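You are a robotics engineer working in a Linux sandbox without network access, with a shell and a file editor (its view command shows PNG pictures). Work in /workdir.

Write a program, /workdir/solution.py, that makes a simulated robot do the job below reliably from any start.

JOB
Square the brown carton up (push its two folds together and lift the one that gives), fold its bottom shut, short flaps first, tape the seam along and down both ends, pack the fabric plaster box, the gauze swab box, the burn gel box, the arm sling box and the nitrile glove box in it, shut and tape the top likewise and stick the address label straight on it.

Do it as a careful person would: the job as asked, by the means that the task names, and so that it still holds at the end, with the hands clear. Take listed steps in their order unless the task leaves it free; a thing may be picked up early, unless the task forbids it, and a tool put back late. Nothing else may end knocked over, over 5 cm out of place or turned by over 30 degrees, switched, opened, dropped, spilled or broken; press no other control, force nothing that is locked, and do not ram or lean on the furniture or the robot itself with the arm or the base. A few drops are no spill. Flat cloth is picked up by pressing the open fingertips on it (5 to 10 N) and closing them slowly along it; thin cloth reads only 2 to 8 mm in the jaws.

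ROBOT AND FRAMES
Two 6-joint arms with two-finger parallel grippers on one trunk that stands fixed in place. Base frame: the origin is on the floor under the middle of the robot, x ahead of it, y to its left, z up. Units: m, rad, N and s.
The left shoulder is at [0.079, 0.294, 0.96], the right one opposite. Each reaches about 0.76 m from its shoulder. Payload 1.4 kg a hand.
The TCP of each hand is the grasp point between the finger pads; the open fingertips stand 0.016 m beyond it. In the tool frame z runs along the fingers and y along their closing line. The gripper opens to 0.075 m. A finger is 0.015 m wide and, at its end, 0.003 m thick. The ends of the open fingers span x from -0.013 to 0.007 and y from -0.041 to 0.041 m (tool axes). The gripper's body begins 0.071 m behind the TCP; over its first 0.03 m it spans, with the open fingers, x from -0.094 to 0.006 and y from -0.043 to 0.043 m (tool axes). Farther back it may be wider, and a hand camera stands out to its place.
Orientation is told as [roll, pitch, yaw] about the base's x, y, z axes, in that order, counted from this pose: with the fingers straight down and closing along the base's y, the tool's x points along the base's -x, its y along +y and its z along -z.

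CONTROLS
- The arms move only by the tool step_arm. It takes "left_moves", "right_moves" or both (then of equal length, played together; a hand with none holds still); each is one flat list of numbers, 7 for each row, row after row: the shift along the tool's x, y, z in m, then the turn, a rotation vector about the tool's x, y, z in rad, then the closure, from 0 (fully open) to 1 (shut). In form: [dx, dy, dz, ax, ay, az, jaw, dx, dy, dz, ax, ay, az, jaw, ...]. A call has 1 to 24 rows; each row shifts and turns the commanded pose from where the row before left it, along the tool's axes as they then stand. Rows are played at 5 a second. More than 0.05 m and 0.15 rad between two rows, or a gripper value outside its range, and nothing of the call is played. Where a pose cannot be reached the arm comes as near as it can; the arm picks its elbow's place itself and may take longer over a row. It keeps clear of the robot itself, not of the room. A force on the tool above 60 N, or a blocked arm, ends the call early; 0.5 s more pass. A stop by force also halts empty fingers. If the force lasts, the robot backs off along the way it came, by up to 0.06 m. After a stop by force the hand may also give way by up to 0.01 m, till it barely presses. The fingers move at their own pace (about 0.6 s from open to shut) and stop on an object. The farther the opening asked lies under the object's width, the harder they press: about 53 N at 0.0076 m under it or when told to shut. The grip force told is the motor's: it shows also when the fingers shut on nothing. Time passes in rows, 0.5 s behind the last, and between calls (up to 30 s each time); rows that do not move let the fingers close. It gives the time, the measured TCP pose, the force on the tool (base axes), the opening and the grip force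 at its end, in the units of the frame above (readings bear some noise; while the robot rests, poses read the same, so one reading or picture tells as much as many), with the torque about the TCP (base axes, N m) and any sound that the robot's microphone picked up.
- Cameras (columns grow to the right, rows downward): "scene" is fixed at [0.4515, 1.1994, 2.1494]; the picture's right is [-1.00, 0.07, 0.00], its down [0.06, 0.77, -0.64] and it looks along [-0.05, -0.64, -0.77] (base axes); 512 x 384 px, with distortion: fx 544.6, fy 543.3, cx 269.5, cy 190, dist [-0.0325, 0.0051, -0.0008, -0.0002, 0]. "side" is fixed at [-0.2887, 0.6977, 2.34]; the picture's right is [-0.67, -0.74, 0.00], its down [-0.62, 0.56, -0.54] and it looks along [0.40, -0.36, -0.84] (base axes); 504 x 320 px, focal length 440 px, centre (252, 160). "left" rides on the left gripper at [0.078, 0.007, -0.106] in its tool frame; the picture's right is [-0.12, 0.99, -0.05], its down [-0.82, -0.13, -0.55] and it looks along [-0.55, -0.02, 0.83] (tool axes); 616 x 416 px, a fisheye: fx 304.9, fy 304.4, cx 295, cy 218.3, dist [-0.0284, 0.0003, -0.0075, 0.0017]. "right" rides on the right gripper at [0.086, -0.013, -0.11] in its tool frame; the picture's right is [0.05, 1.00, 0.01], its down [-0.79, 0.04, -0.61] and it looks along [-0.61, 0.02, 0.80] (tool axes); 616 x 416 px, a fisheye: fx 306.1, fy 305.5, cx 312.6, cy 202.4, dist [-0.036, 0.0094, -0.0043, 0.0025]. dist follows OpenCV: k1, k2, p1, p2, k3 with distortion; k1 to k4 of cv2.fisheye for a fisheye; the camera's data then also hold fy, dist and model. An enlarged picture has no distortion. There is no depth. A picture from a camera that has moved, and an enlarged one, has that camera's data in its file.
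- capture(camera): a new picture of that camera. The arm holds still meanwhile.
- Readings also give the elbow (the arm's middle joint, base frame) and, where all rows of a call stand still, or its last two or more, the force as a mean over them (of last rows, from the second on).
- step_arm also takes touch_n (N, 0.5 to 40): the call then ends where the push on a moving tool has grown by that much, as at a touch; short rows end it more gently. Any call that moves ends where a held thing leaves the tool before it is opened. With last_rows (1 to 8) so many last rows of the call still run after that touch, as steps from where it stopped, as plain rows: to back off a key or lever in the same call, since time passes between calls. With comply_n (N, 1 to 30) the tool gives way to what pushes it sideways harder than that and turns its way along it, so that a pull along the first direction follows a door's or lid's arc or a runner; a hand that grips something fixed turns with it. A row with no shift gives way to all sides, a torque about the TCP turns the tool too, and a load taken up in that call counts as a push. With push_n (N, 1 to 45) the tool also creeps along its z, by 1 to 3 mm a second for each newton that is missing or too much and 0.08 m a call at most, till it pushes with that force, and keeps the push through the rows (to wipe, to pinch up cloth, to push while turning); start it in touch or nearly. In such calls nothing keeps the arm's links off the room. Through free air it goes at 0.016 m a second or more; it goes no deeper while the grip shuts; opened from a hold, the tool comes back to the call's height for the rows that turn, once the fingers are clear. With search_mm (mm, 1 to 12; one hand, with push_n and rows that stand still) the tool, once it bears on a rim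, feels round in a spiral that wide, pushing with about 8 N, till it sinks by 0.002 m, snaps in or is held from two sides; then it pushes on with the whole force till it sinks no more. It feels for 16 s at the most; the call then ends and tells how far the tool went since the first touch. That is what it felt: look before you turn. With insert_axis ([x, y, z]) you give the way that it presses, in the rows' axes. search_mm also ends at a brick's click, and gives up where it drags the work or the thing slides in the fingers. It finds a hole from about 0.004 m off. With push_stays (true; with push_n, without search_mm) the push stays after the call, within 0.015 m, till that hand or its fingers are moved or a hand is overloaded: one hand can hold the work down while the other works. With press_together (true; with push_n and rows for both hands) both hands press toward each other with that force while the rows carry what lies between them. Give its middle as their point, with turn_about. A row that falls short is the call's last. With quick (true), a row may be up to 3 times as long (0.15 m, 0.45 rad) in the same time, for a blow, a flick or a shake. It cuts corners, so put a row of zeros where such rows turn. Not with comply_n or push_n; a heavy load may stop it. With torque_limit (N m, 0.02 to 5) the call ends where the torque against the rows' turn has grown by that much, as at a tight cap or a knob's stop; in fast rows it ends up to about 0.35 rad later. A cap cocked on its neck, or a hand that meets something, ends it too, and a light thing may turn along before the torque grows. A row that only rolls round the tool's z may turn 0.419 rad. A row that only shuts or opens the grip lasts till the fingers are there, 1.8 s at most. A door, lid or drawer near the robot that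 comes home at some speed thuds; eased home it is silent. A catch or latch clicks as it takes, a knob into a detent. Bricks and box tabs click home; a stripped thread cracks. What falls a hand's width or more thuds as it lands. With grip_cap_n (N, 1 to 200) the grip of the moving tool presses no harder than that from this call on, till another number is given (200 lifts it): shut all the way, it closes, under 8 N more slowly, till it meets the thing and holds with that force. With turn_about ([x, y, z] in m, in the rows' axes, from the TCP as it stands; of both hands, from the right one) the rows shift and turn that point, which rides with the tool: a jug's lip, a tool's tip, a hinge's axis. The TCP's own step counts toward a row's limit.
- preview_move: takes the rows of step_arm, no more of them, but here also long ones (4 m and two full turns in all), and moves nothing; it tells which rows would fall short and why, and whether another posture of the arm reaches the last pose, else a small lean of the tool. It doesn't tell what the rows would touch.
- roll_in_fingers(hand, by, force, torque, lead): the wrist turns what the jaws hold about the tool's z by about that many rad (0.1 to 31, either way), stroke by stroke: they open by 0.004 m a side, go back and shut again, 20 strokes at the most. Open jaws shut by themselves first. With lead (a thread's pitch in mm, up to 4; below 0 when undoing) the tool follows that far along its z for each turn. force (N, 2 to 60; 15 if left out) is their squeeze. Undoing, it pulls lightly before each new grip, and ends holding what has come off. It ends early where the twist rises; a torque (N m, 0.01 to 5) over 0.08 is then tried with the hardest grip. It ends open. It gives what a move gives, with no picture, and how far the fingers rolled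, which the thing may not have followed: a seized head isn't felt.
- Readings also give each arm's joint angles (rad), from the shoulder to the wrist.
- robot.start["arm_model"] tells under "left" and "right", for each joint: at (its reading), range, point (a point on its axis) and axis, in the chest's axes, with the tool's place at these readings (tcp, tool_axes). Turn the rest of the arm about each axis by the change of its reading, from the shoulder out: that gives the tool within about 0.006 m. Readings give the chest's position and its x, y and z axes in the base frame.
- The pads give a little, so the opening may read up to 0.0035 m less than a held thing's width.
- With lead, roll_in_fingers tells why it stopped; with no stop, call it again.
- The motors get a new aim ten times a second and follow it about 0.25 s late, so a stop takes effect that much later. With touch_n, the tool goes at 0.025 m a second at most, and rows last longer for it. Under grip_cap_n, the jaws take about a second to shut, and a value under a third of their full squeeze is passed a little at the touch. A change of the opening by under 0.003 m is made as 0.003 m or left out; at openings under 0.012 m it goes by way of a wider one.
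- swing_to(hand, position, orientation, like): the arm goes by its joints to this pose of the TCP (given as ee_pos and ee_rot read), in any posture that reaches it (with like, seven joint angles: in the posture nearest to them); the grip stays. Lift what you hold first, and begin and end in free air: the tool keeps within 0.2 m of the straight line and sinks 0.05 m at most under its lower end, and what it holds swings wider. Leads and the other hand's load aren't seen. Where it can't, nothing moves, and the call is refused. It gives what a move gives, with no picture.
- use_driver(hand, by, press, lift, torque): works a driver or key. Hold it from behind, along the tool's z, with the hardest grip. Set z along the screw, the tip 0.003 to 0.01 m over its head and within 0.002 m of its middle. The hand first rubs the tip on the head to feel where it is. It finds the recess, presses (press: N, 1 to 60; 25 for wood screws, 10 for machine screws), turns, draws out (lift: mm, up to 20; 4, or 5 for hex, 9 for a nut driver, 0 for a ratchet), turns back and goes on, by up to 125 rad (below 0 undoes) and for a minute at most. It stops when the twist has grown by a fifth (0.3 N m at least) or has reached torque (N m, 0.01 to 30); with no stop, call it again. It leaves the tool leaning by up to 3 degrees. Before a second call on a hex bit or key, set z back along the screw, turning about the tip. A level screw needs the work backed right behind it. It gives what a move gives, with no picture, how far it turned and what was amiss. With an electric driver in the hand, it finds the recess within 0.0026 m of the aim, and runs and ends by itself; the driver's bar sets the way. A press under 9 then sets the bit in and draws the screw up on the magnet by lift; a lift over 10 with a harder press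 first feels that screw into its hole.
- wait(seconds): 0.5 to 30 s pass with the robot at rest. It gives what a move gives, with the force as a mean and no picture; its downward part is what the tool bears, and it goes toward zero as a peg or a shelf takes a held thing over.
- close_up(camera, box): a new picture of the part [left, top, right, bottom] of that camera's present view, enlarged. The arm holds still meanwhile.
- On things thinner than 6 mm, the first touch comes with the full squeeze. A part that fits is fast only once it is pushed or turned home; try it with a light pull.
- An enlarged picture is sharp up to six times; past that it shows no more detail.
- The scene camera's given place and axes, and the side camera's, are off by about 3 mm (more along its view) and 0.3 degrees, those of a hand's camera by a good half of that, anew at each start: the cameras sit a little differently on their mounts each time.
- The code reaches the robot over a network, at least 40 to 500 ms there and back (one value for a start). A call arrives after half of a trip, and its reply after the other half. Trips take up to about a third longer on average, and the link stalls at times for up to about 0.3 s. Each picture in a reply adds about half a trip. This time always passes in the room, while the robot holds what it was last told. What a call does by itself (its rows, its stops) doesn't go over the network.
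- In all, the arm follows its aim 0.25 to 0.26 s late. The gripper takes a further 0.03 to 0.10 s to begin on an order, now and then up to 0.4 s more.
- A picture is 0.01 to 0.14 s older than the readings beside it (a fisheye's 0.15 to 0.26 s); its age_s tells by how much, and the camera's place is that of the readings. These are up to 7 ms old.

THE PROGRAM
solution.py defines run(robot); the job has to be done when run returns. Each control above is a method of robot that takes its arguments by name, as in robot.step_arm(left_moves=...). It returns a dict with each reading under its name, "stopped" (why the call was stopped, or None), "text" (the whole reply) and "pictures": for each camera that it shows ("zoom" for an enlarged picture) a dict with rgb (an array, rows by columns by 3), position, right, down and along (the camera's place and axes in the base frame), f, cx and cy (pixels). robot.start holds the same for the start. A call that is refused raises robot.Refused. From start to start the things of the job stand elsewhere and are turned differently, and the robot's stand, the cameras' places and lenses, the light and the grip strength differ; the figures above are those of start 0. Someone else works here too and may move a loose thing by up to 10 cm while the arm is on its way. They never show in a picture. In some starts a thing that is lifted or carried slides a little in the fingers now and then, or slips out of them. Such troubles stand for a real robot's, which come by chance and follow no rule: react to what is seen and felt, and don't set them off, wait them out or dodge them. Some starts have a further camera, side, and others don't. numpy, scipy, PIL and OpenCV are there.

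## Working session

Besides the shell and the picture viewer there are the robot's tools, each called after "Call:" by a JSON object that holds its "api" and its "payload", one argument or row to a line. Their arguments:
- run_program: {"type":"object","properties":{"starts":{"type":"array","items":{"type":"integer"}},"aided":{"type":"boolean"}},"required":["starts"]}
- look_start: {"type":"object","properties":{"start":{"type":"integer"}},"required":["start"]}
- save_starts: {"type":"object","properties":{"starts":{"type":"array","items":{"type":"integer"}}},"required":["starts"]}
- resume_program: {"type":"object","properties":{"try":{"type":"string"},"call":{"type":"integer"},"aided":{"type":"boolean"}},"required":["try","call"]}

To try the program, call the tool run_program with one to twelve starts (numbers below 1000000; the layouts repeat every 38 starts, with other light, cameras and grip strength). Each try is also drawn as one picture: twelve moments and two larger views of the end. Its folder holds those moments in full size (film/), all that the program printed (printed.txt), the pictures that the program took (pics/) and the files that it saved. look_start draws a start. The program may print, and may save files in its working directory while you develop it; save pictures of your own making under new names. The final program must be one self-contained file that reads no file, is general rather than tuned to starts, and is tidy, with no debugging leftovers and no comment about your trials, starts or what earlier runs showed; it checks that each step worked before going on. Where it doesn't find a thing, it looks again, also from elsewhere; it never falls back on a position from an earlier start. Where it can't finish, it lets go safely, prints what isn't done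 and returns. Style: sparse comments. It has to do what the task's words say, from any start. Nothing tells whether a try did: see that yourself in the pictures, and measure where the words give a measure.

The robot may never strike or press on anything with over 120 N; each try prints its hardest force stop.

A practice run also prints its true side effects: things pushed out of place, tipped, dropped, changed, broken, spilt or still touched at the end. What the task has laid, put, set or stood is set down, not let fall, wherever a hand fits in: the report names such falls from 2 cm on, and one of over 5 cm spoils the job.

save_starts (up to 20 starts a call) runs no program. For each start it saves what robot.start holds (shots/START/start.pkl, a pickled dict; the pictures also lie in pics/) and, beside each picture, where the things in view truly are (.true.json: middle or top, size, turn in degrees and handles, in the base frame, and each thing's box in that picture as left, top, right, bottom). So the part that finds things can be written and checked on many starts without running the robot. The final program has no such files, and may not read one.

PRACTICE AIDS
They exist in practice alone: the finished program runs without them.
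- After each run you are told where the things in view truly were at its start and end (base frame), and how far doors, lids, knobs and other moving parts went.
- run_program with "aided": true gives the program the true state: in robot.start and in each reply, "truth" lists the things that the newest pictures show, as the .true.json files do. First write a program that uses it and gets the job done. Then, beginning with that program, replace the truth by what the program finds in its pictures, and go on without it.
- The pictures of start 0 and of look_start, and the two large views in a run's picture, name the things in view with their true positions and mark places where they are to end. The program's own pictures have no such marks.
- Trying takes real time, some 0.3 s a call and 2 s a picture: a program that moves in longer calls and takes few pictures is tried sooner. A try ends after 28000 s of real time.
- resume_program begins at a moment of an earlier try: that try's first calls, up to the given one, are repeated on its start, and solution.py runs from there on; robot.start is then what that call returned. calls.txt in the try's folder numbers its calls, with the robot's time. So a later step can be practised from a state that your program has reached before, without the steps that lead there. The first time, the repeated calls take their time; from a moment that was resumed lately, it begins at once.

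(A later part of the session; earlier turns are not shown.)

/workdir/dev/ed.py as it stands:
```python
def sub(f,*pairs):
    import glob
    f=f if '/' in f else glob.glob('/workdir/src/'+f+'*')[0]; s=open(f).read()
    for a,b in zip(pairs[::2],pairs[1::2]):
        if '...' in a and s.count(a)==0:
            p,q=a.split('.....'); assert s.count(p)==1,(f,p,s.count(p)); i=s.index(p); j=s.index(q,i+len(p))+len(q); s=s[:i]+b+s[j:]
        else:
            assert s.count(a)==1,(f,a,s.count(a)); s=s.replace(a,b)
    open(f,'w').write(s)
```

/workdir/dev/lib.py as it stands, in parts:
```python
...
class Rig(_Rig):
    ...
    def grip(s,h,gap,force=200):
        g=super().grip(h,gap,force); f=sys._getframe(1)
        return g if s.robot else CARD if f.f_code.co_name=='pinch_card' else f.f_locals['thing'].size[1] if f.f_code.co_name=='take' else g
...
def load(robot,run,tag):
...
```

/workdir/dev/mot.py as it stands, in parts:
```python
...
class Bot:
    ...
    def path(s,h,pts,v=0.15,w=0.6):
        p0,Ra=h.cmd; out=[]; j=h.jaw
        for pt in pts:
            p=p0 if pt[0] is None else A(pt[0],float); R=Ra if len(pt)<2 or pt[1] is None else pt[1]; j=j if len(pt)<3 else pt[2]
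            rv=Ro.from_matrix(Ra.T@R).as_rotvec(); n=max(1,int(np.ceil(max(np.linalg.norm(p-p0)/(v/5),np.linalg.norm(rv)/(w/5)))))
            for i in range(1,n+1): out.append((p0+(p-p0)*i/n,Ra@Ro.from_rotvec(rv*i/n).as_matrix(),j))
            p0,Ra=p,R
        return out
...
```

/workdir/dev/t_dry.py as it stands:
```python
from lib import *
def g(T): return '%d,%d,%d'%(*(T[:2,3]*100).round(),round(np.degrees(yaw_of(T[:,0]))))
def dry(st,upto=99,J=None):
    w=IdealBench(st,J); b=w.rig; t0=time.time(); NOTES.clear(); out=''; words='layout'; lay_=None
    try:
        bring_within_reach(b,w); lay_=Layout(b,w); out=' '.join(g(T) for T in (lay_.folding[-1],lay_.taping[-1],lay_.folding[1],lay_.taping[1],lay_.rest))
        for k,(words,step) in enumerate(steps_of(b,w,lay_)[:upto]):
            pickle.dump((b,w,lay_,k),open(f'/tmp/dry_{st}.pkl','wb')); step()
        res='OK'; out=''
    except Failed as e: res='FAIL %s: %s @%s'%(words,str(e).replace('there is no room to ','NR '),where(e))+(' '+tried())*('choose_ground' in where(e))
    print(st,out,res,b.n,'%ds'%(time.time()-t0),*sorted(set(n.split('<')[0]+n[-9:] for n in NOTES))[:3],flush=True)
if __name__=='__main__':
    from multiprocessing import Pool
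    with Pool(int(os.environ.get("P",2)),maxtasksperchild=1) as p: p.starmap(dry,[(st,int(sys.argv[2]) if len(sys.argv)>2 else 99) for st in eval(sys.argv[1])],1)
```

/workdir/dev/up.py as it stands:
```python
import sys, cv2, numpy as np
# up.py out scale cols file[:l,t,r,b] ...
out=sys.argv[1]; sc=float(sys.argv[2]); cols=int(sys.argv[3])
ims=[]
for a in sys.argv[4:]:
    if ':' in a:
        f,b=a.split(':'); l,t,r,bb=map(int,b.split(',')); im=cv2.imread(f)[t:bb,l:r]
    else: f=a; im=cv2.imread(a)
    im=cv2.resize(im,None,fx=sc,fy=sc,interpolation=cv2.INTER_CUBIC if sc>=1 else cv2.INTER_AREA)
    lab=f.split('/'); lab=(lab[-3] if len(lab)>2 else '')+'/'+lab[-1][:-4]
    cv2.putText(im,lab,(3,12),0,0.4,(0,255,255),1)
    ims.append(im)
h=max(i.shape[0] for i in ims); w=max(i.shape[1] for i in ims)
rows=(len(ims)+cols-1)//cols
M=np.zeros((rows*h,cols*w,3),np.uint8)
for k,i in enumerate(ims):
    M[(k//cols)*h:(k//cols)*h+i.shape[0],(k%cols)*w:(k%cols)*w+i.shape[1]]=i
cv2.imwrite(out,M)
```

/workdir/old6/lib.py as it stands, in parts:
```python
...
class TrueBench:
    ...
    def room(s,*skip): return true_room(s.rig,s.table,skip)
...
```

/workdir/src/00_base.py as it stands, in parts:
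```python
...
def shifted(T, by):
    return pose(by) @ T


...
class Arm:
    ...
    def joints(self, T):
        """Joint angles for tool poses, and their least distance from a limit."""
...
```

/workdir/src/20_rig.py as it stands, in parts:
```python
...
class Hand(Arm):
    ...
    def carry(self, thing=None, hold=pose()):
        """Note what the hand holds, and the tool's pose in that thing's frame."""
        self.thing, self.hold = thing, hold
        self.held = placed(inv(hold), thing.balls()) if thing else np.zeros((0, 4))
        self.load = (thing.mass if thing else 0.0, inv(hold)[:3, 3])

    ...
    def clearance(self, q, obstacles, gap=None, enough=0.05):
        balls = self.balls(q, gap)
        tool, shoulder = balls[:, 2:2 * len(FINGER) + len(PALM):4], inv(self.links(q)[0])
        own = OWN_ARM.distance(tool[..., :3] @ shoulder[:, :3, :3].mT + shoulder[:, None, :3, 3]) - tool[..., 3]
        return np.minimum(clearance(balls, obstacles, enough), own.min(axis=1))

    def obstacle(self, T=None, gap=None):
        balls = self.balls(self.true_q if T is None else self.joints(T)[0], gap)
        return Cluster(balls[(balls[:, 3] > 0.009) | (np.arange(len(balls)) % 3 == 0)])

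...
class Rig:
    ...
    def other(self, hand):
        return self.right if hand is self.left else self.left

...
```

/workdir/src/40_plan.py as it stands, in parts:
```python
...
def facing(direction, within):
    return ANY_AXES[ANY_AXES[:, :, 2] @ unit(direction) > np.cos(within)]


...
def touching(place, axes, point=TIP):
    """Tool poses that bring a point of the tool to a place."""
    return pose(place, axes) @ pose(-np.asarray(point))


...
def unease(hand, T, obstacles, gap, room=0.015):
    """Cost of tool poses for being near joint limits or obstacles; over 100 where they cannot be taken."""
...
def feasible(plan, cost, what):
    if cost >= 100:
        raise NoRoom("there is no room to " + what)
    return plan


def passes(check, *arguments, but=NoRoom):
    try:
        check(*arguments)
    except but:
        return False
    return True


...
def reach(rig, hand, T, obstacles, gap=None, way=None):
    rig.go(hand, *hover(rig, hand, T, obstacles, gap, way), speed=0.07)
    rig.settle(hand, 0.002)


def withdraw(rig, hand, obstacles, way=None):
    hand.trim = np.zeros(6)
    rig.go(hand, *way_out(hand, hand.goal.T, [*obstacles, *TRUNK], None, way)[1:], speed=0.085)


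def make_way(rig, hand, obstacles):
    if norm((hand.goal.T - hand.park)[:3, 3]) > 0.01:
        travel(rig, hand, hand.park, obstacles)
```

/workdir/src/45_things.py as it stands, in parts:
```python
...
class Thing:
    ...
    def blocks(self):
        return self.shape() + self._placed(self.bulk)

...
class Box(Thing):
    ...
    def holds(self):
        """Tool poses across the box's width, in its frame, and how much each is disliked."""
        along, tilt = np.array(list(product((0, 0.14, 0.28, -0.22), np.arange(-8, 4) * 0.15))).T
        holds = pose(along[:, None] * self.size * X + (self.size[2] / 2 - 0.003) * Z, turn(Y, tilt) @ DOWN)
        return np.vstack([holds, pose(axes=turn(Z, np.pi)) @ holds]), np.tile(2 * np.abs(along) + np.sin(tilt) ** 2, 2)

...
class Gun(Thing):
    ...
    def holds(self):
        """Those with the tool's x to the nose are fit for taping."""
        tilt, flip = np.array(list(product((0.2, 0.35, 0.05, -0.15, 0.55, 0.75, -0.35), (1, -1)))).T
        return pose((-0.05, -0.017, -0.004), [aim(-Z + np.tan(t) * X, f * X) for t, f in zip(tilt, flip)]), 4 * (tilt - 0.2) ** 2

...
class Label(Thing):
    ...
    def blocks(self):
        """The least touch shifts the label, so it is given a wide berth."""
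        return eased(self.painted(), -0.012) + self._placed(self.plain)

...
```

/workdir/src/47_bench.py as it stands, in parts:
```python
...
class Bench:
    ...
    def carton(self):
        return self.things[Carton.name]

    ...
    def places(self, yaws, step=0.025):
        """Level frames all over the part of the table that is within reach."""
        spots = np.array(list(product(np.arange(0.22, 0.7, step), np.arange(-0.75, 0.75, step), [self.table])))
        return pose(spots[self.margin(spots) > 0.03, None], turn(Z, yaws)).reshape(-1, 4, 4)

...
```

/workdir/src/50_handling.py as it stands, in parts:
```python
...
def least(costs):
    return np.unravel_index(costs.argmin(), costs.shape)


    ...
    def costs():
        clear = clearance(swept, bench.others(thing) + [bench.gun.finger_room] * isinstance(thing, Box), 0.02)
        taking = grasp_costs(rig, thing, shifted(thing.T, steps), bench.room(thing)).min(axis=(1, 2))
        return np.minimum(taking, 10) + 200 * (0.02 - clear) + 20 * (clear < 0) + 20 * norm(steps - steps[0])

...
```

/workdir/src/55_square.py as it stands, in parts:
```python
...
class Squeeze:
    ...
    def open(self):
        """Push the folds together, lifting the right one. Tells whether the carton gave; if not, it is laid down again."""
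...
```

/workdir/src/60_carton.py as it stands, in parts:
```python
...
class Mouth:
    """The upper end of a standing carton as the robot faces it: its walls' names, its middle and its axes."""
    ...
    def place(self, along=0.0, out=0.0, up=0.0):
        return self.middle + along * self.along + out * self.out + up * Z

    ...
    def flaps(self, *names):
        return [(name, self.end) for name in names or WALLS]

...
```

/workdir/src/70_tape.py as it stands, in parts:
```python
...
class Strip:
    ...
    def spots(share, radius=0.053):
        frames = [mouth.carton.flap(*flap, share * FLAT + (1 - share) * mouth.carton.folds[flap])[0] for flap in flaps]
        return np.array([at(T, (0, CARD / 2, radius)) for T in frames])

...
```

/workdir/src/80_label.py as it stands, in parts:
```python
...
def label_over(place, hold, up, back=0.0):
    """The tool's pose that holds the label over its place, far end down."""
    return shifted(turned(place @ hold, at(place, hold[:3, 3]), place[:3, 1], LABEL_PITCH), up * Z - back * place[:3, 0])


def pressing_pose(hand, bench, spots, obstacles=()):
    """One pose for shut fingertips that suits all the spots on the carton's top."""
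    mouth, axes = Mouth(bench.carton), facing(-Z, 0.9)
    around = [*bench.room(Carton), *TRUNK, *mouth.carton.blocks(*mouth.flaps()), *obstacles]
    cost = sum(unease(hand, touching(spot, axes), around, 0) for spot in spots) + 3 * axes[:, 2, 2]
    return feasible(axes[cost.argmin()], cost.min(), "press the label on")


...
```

View /workdir/view/a.png

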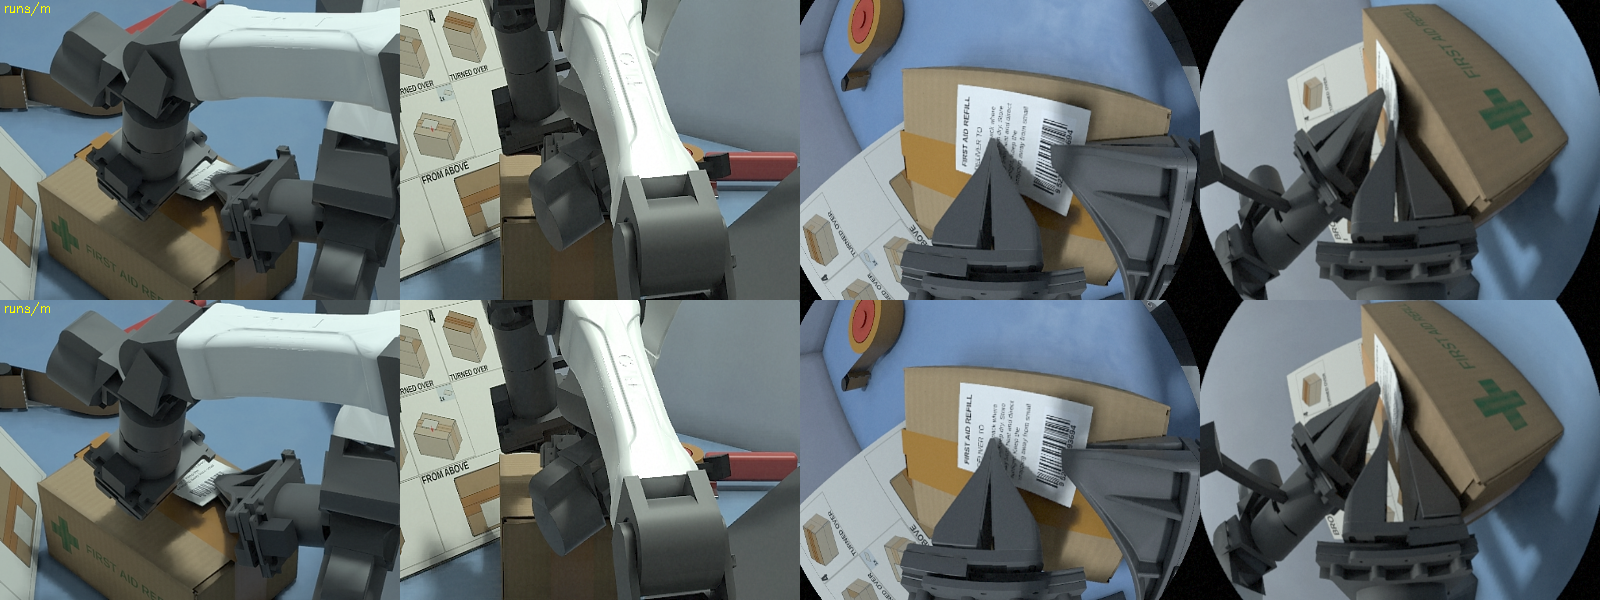

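```bash
cd /workdir; cat > dev/t1.py <<'EOF'
from ed import sub
sub('80','''def pressing_pose(hand, bench, spots, obstacles=()):.....def plan_label(''','''def pressing_axes(hand, bench, mouth, spots, obstacles=()):
    """Axes for shut fingertips that suit all the spots on the carton's top, and their cost."""
    axes, around = facing(-Z, 0.9), [*bench.room(Carton), *TRUNK, *mouth.carton.blocks(*mouth.flaps(), slack=0.02), *obstacles]
    cost = sum(unease(hand, touching(spot, axes), around, 0, 0.025) for spot in spots) + 3 * (1 + axes[:, 2, 2])
    return axes[cost.argmin()], cost.min()


def way_off_label(place, hold):
    return [label_over(place, hold, *step) for step in ((0.012, -0.001), (0.012, 0.015), (0.015, 0.04))]


def pinning_pose(rig, bench, mouth, hand, hold, place):
    """How the other hand can pin the label while this one leaves it, and at what cost."""
    spot, leaving = at(place, 0.02 * X), [hand.obstacle(T, 0.008) for T in way_off_label(place, hold)[::2]]
    axes, cost = pressing_axes(rig.other(hand), bench, mouth, [spot], leaving)
    return touching(spot, axes), cost


def plan_label(''',
'''    k, hand, hold = feasible(least(costs), costs.min(), "take the label")
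''','''    costs[costs > np.sort(costs, axis=None)[30]] = 1e4
    for k, hand, hold in np.argwhere(costs < 100):
        costs[k, hand, hold] += min(pinning_pose(rig, bench, mouth, rig.hands[hand], LABEL.holds()[0][hold], places[k])[1], 40)
    k, hand, hold = feasible(least(costs), costs.min(), "take the label")
''',
'''def pin_label(rig, bench, hand, spot):.....def stick_label(''','''def pin_label(rig, bench, hand, T, cost):
    reach(rig, hand, shifted(feasible(T, cost, "pin the label"), 0.015 * Z), bench.room(), 0, way=Z)
    rig.go(hand, Aim(T, 0, -6 * Z), speed=0.03, rest=2)


def stick_label(''',
'''    rig.go(hand, *[label_over(place, hold, *step) for step in ((0.05, -0.017), (0.03, -0.006), (0.012, -0.001))], speed=0.02).....way=Z + place[:3, 0])
''','''    way = way_off_label(place, hold)
    rig.go(hand, label_over(place, hold, 0.05, -0.017), label_over(place, hold, 0.03, -0.006), way[0], speed=0.02)
    hand.carry()
    passes(pin_label, rig, bench, other, *pinning_pose(rig, bench, Mouth(bench.carton), hand, hold, place), but=Failed)
    rig.grip(hand, 0.008)
    off = passes(rig.move, {hand: way[1:]}, 0.02, but=Balked)
    rig.go(other, other.goal.T, shifted(other.goal.T, 0.015 * Z), speed=0.04)
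    withdraw(rig, other, bench.room() + [hand.obstacle()], way=Z + place[:3, 0])
    if not off:
        make_way(rig, other, bench.room())
        rig.go(hand, way[-1], speed=0.02)
    withdraw(rig, hand, bench.room() + [other.obstacle()], way=Z - place[:3, 0])
''',
'''pressing_pose(hand, bench, spots[2:]))''','''feasible(*pressing_axes(hand, bench, Mouth(bench.carton), spots[2:]), "press the label on"))''')
EOF
dev/py t1.py; ls -la --time-style=full-iso /tmp/dry_*.pkl | awk '{print $7,$9}' | cut -c1-5,19- | tr '\n' ' '; grep -n "class IdealBench" -A32 dev/lib.py | cut -c1-220
```

```text
08:18 /tmp/dry_0.pkl 00:04 /tmp/dry_1.pkl 08:19 /tmp/dry_10.pkl 00:22 /tmp/dry_11.pkl 16:56 /tmp/dry_12.pkl 00:24 /tmp/dry_13.pkl 00:25 /tmp/dry_14.pkl 12:13 /tmp/dry_15.pkl 08:22 /tmp/dry_16.pkl 00:29 /tmp/dry_17.pkl 01:25 /tmp/dry_18.pkl 16:55 /tmp/dry_19.pkl 00:06 /tmp/dry_2.pkl 00:34 /tmp/dry_20.pkl 17:07 /tmp/dry_21.pkl 00:37 /tmp/dry_22.pkl 00:39 /tmp/dry_23.pkl 00:40 /tmp/dry_24.pkl 00:42 /tmp/dry_25.pkl 12:11 /tmp/dry_26.pkl 00:46 /tmp/dry_27.pkl 00:47 /tmp/dry_28.pkl 12:14 /tmp/dry_29.pkl 00:07 /tmp/dry_3.pkl 15:52 /tmp/dry_30.pkl 00:51 /tmp/dry_31.pkl 00:52 /tmp/dry_32.pkl 17:05 /tmp/dry_33.pkl 00:55 /tmp/dry_34.pkl 17:00 /tmp/dry_35.pkl 00:58 /tmp/dry_36.pkl 00:59 /tmp/dry_37.pkl 16:58 /tmp/dry_4.pkl 06:38 /tmp/dry_5.pkl 15:52 /tmp/dry_6.pkl 00:14 /tmp/dry_7.pkl 12:14 /tmp/dry_8.pkl 16:59 /tmp/dry_9.pkl 195:class IdealBench(Bench):
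196-    def __init__(s,st,jitter=None):
197-        d=pickle.load(open('/workdir/dev/benches.pkl','rb'))[st]; r=Fake(); r.start=pickle.load(open(f'/workdir/shots/{st}/start.pkl','rb')); s.rig=Rig(r); s.rig.robot=None
198-        J=np.eye(4) if jitter is None else jitter
199-        s.homes={}; s.lost=set(); s.things={}; s.zones={}; s.packed={}; s.table=d['table']; s.set_table(replace(TABLE,T=J@d['top']))
200-        for t in [Carton(np.eye(4),rad(2)),LEAFLET,FEEDER,GUN,*BOXES]:
201-            T,size=d['things'][t.name]; t=replace(t,T=J@T)
202-            s.note(replace(t,coloured=[Block(pose(),size)]) if isinstance(t,Box) else t)
203-        for h in s.rig.hands: s.rig.swing(h,h.park)
204-    def peek(s,t): return []
205-    def glance(s,t,*a,**k): return None if t.name==FEEDER.name and any(h.thing for h in s.rig.hands) else t
206-    def seek(s,t,*a,spread=None): return s.note(t)
207-    def review(s): pass
208-    def gauge(s,fl): return [s.carton.folds.get(f,0) for f in fl]
209-def gs(T): return '%d,%d,%d'%(*(T[:2,3]*100).round(),round(np.degrees(yaw_of(T[:,0]))))
210-_choose=choose_ground; TRIED=[]
211-def choose_ground(bench,balls,room,liking,check,what):
212-    TRIED.clear()
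213-    def chk(g):
214-        try: return check(g)
215-        except NoRoom as e: TRIED.append((gs(g),where(e).split('<')[0])); raise
216-    return _choose(bench,balls,room,liking,chk,what)
217-def tried():
218-    d={}
219-    for g,w in TRIED: d.setdefault(w,[]).append(g)
220-    return ' '.join('%s x%d [%s]'%(w,len(v),' '.join(v[:3])) for w,v in d.items())
221-def plan_view(w,title='',zones=True,extra=()):
222-    im=np.full((250,420,3),255,np.uint8); f=lambda P:np.c_[190-P[:,1]*270,255-P[:,0]*270].astype(np.int32)
223-    def blk(b,col):
224-        if isinstance(b,Cluster): [cv2.circle(im,tuple(map(int,f(p[None])[0])),int(p[3]*270),col,1) for p in b.balls[::3]]
225-        else: cv2.polylines(im,[cv2.convexHull(f(b.edges()[:,:3] if isinstance(b,Drum) else b.corners))],True,col,1)
226-    for z in sum(w.zones.values(),[])*zones: blk(z,(200,230,200))
227-    for b in (w.top,TRUNK[0]): blk(b,(0,0,0))
```

```bash
cd /workdir && cat > dev/t2.py <<'EOF'
from lib import *
import lib
items=[('dry',k) for k in range(38)]+[(os.path.basename(os.path.dirname(f)),0) for f in sorted(glob.glob('/workdir/runs/1[34]*/ck_18.pkl'))][-22:]
for name,k in items[int(sys.argv[1])::2]:
    try:
        if name=='dry': b,w,lay,_=pickle.load(open(f'/tmp/dry_{k}.pkl','rb'))
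        else: b,w,lay=load(None,name,'18')
    except Exception as e: print(name,k,'load',e); continue
    w.slack=0; m=Mouth(w.carton); t=time.time()
    try:
        hand,hold,bend,place=plan_label(b,w,m); T,c=pinning_pose(b,w,m,hand,hold,place)
        o=b.other(hand); cl=o.clearance(o.joints(T[None])[0],[hand.obstacle(x,.008) for x in way_off_label(place,hold)],0)
        print(name[-3:],k,hand.name[0],'pin %.0f cl %d %.1fs'%(c,cl[0]*1e3,time.time()-t),end=' | ')
    except NoRoom: print(name[-3:],k,'NR',end=' | ')
EOF
(dev/py t2.py 0 > /tmp/o1 2>&1) & (dev/py t2.py 1 > /tmp/o2 2>&1); wait; cat /tmp/o1 /tmp/o2 | cut -c1-2500
```

```text
dry 0 l pin 0 cl 21 1.0s | dry 2 l pin 0 cl 40 1.2s | dry 4 l pin 0 cl 37 0.9s | dry 6 l pin 0 cl 27 1.1s | dry 8 l pin 0 cl 28 0.9s | dry 10 l pin 1 cl 44 0.3s | dry 12 l pin 0 cl 45 0.6s | dry 14 l pin 0 cl 25 0.8s | dry 16 l pin 0 cl 20 0.5s | dry 18 l pin 1 cl 30 0.3s | dry 20 l pin 0 cl 42 1.1s | dry 22 l pin 0 cl 40 1.3s |
dry 1 l pin 0 cl 27 1.2s | dry 3 l pin 0 cl 40 1.4s | dry 5 NR | dry 7 l pin 0 cl 40 1.4s | dry 9 l pin 0 cl 39 1.3s | dry 11 l pin 0 cl 41 1.4s | dry 13 l pin 0 cl 39 0.9s | dry 15 l pin 1 cl 45 0.3s | dry 17 l pin 0 cl 39 1.3s | dry 19 l pin 0 cl 39 1.0s | dry 21 l pin 0 cl 39 1.5s | dry 23 l pin 0 cl 34 0.8s | dry 25 l pin 0 
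```

```bash
cd /workdir && cat dev/py; sed -i "s/,end=' | ')/)/g" dev/t2.py; (dev/py t2.py 0 > /tmp/o1 2>&1) & (dev/py t2.py 1 > /tmp/o2 2>&1); wait; (tail -n +13 /tmp/o1; tail -n +13 /tmp/o2) | sed 's/ [0-9.]*s$//' | tr '\n' '|'
```

```text
#!/bin/sh
dry 24 l pin 0 cl 21|dry 26 l pin 1 cl 44|dry 28 l pin 0 cl 40|dry 30 l pin 0 cl 40|dry 32 l pin 0 cl 40|dry 34 l pin 1 cl 39|dry 36 l pin 0 cl 21|161 0 l pin 0 cl 39|167 0 l pin 0 cl 29|dry 25 l pin 0 cl 34|dry 27 l pin 1 cl 22|dry 29 l pin 0 cl 19|dry 31 l pin 0 cl 19|dry 33 l pin 0 cl 40|dry 35 l pin 1 cl 45|dry 37 l pin 0 cl 44|176 0 l pin 0 cl 20|
```

```bash
cd /workdir && ls runs/148_start305 | tr '\n' ' '; cat > dev/seq.py <<'EOF'
# seq.py RUN [from to]: compressed call sequence with picture numbers
import sys,glob,os,itertools
d='/workdir/runs/'+sys.argv[1]; a,b=(map(int,sys.argv[2:4]) if len(sys.argv)>2 else (0,9999))
calls=[l.split() for l in open(d+'/calls.txt') if l.strip()[:1].isdigit()]
pics=iter(sorted(int(os.path.basename(f).split('_')[0]) for f in glob.glob(d+'/pics/*zoom.png')))
rows=[(int(c[0]),c[3],next(pics,0) if c[3]=='close_up' else 0) for c in calls]; out=[]
for n,g in itertools.groupby([r for r in rows if a<=r[0]<=b],lambda r:r[1]):
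    g=list(g); out.append({'step_arm':'s%d'%len(g),'close_up':'z%d@%d'%(len(g),g[0][2]),'capture':'C%d[%d]'%(len(g),g[0][0]),'wait':'W[%d]'%g[0][0],'swing_to':'SW[%d]'%g[0][0]}[n])
print(*out)
EOF
echo; python3 dev/seq.py 149_start389 280 620; echo; python3 dev/seq.py 149_start415 60 700
```

```text
calls.txt ck_10.pkl ck_11.pkl ck_22.pkl ck_3.pkl ck_4.pkl ck_5.pkl ck_6.pkl ck_7.pkl ck_cal.pkl film.png fit log.txt printed.txt s_1079_scene.png solution.py true.txt who.txt 
s16 W[296] s3 z4@340 s6 z4@350 s4 z2@359 s11 z1@372 s8 z2@382 s9 z4@393 s75 z1@476 s12 z2@489 s6 z2@498 s2 z2@502 C2[457] z2@506 s9 z2@518 s8 z2@528 s4 z2@535 s16 z4@553 s3 z2@561 s12 z2@575 s11 z2@588 s4 z2@595 s10 z3@607 s11 z2@622 s4 z4@628 C2[580] z2@634 s5 z4@641 C4[593] z2@649 s1 z2@652 s11 z3@665 s5

SW[60] s1 C1[62] SW[63] s1 C1[65] SW[66] s2 z2@79 s12 z1@96 s13 z2@113 s11 z3@128 s13 z2@145 s11 z1@160 s19 z2@183 s23 W[184] s6 z4@219 C2[195] z4@225 s10 z2@241 s12 W[225] s6 z2@264 s4 z2@271 s16 z2@291 s8 z2@302 s15 W[283] s7 z4@328 s2 z3@335 s11 z2@350 s18 W[331] s3 z4@375 s6 z4@386 s3 z2@393 s12 z1@408 s8 z2@417 s9 z4@428 s83 z2@519 s10 z2@532 s10 z2@544 s4 z2@551 s17 z4@571 s3 z2@578 s14 SW[545] s2 z6@597 C2[554] z2@606 C4[558] z2@612 s4 z2@618 s24 z6@645 C2[600] z2@653 C4[604] z2@659 s4 z2@665 s13 z3@680 s11 z2@695 s5 z2@702 s8 z1@712 s15 z2@729 s9 z2@740 s12
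```

```bash
cd /workdir && python3 dev/seq.py 149_start389 800 1100; echo; python3 dev/seq.py 149_start415 700 1350
```

```text
s5 W[805] s3 z4@866 s18 SW[831] s2 SW[834] s2 z4@895 C4[841] s6 z2@909 s7 z2@918 s4 z2@924 s6 z2@932 s17 W[893] s3 z4@956 s19 W[920] s3 z4@984 s18 W[946] s3 z4@1010 s7 z4@1021 C4[965] s4 z2@1033 s7 z2@1042 s17 W[1001] s3 z4@1065 s18 W[1027] s3 z4@1092 s17 W[1052] s3 z4@1117 s8 z4@1130 s4 z2@1138 s10 z1@1150 s8 z2@1159 s2

s2 z2@755 s3 z2@761 s15 z2@778 s14 z2@794 s12 z2@809 s12 z2@823 s6 z3@831 s15 SW[794] s2 SW[797] s1 z3@855 s6 z2@864 SW[810] s2 z3@869 s5 z3@877 SW[824] s1 z3@882 s7 z2@892 SW[838] s1 z3@896 s9 SW[852] s1 SW[854] s1 z4@913 C4[860] z2@921 s2 SW[868] s1 SW[870] s1 z4@929 C2[876] z2@935 s5 SW[885] s4 SW[890] s1 SW[892] s1 SW[894] s4 SW[899] s2 z4@959 C4[906] z2@967 s2 z2@971 s15 z4@988 s17 z2@1010 s13 z2@1025 s12 z2@1039 s3 z2@1044 s14 z2@1061 s14 SW[1018] s6 z2@1084 s14 z2@1101 s14 z2@1117 s6 SW[1065] s2 z4@1128 C4[1072] z2@1136 s2 z2@1140 s14 z2@1156 s21 SW[1119] s4 z4@1186 C4[1128] s6 z2@1200 s18 W[1158] s7 z4@1228 s2 z2@1234 s14 z2@1251 s17 W[1207] s3 z4@1274 s7 z4@1285 s3 z2@1292 s14 z2@1309 s4 z2@1315 s2 z1@1319 s10 z4@1330 C4[1270] s3 z2@1341 s14 z1@1357 s6 z2@1364 s9 z4@1375 s36
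```

```bash
cd /workdir; P=runs/149_start389/pics; Q=runs/149_start415/pics; python3 dev/up.py view/a.png 0.55 5 $P/866_zoom.png $P/895_zoom.png $P/924_zoom.png $P/1010_zoom.png $P/1130_zoom.png $Q/578_zoom.png $Q/597_zoom.png $Q/612_zoom.png $Q/618_zoom.png $Q/653_zoom.png $Q/831_zoom.png $Q/855_zoom.png $Q/869_zoom.png $Q/896_zoom.png $Q/913_zoom.png  $Q/929_zoom.png $Q/959_zoom.png $Q/1117_zoom.png $Q/1128_zoom.png $Q/1186_zoom.png
```

```text
(no output)
```

View /workdir/view/a.png

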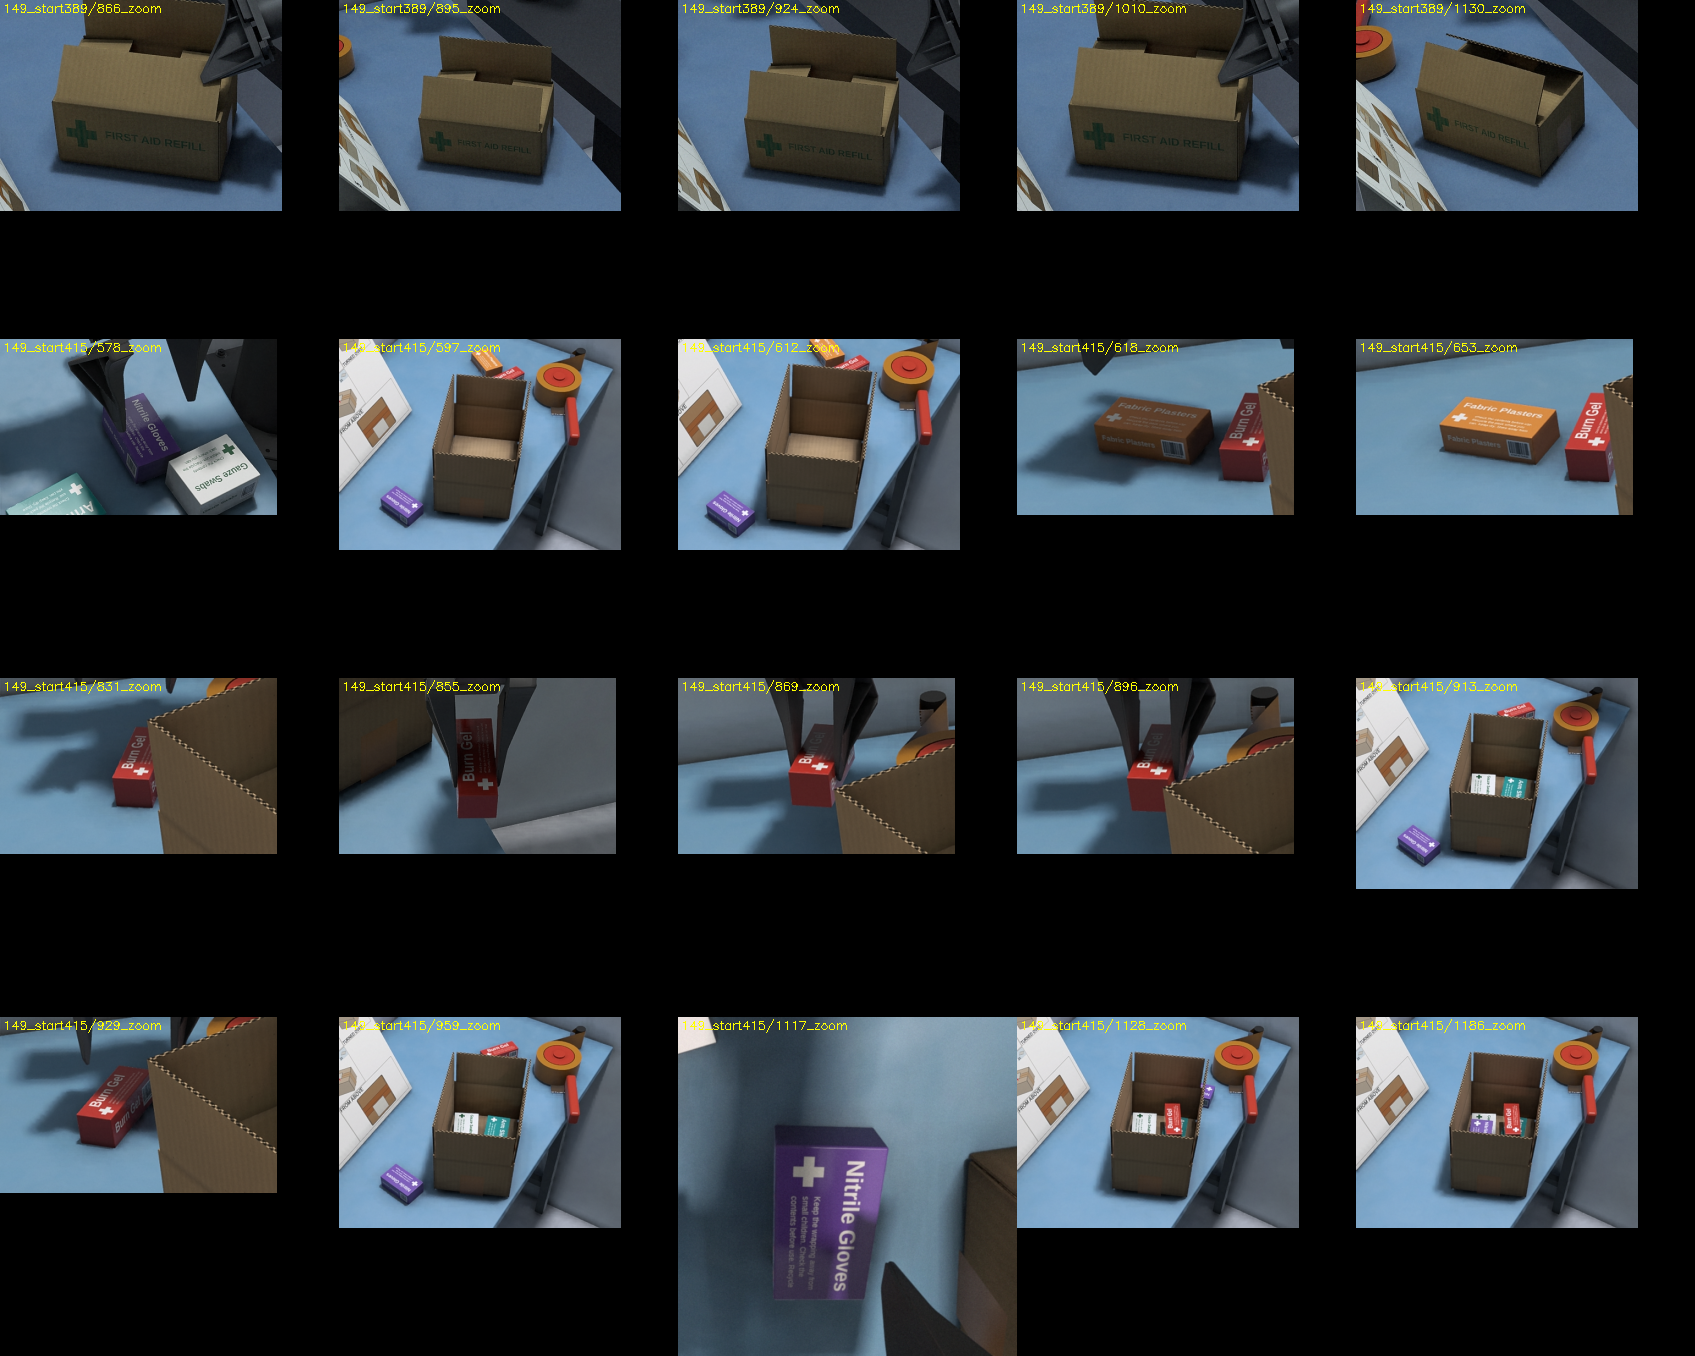

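```bash
cd /workdir && (timeout 500 dev/py t_dry.py '[21]' 2>&1 | tail -5) & (timeout 500 dev/py t_dry.py '[5]' 2>&1 | tail -5); wait; dev/sol
```

```text
5  OK 690 92s limit r take:61 J4 -0.04
21  OK 678 106s
import ok
```

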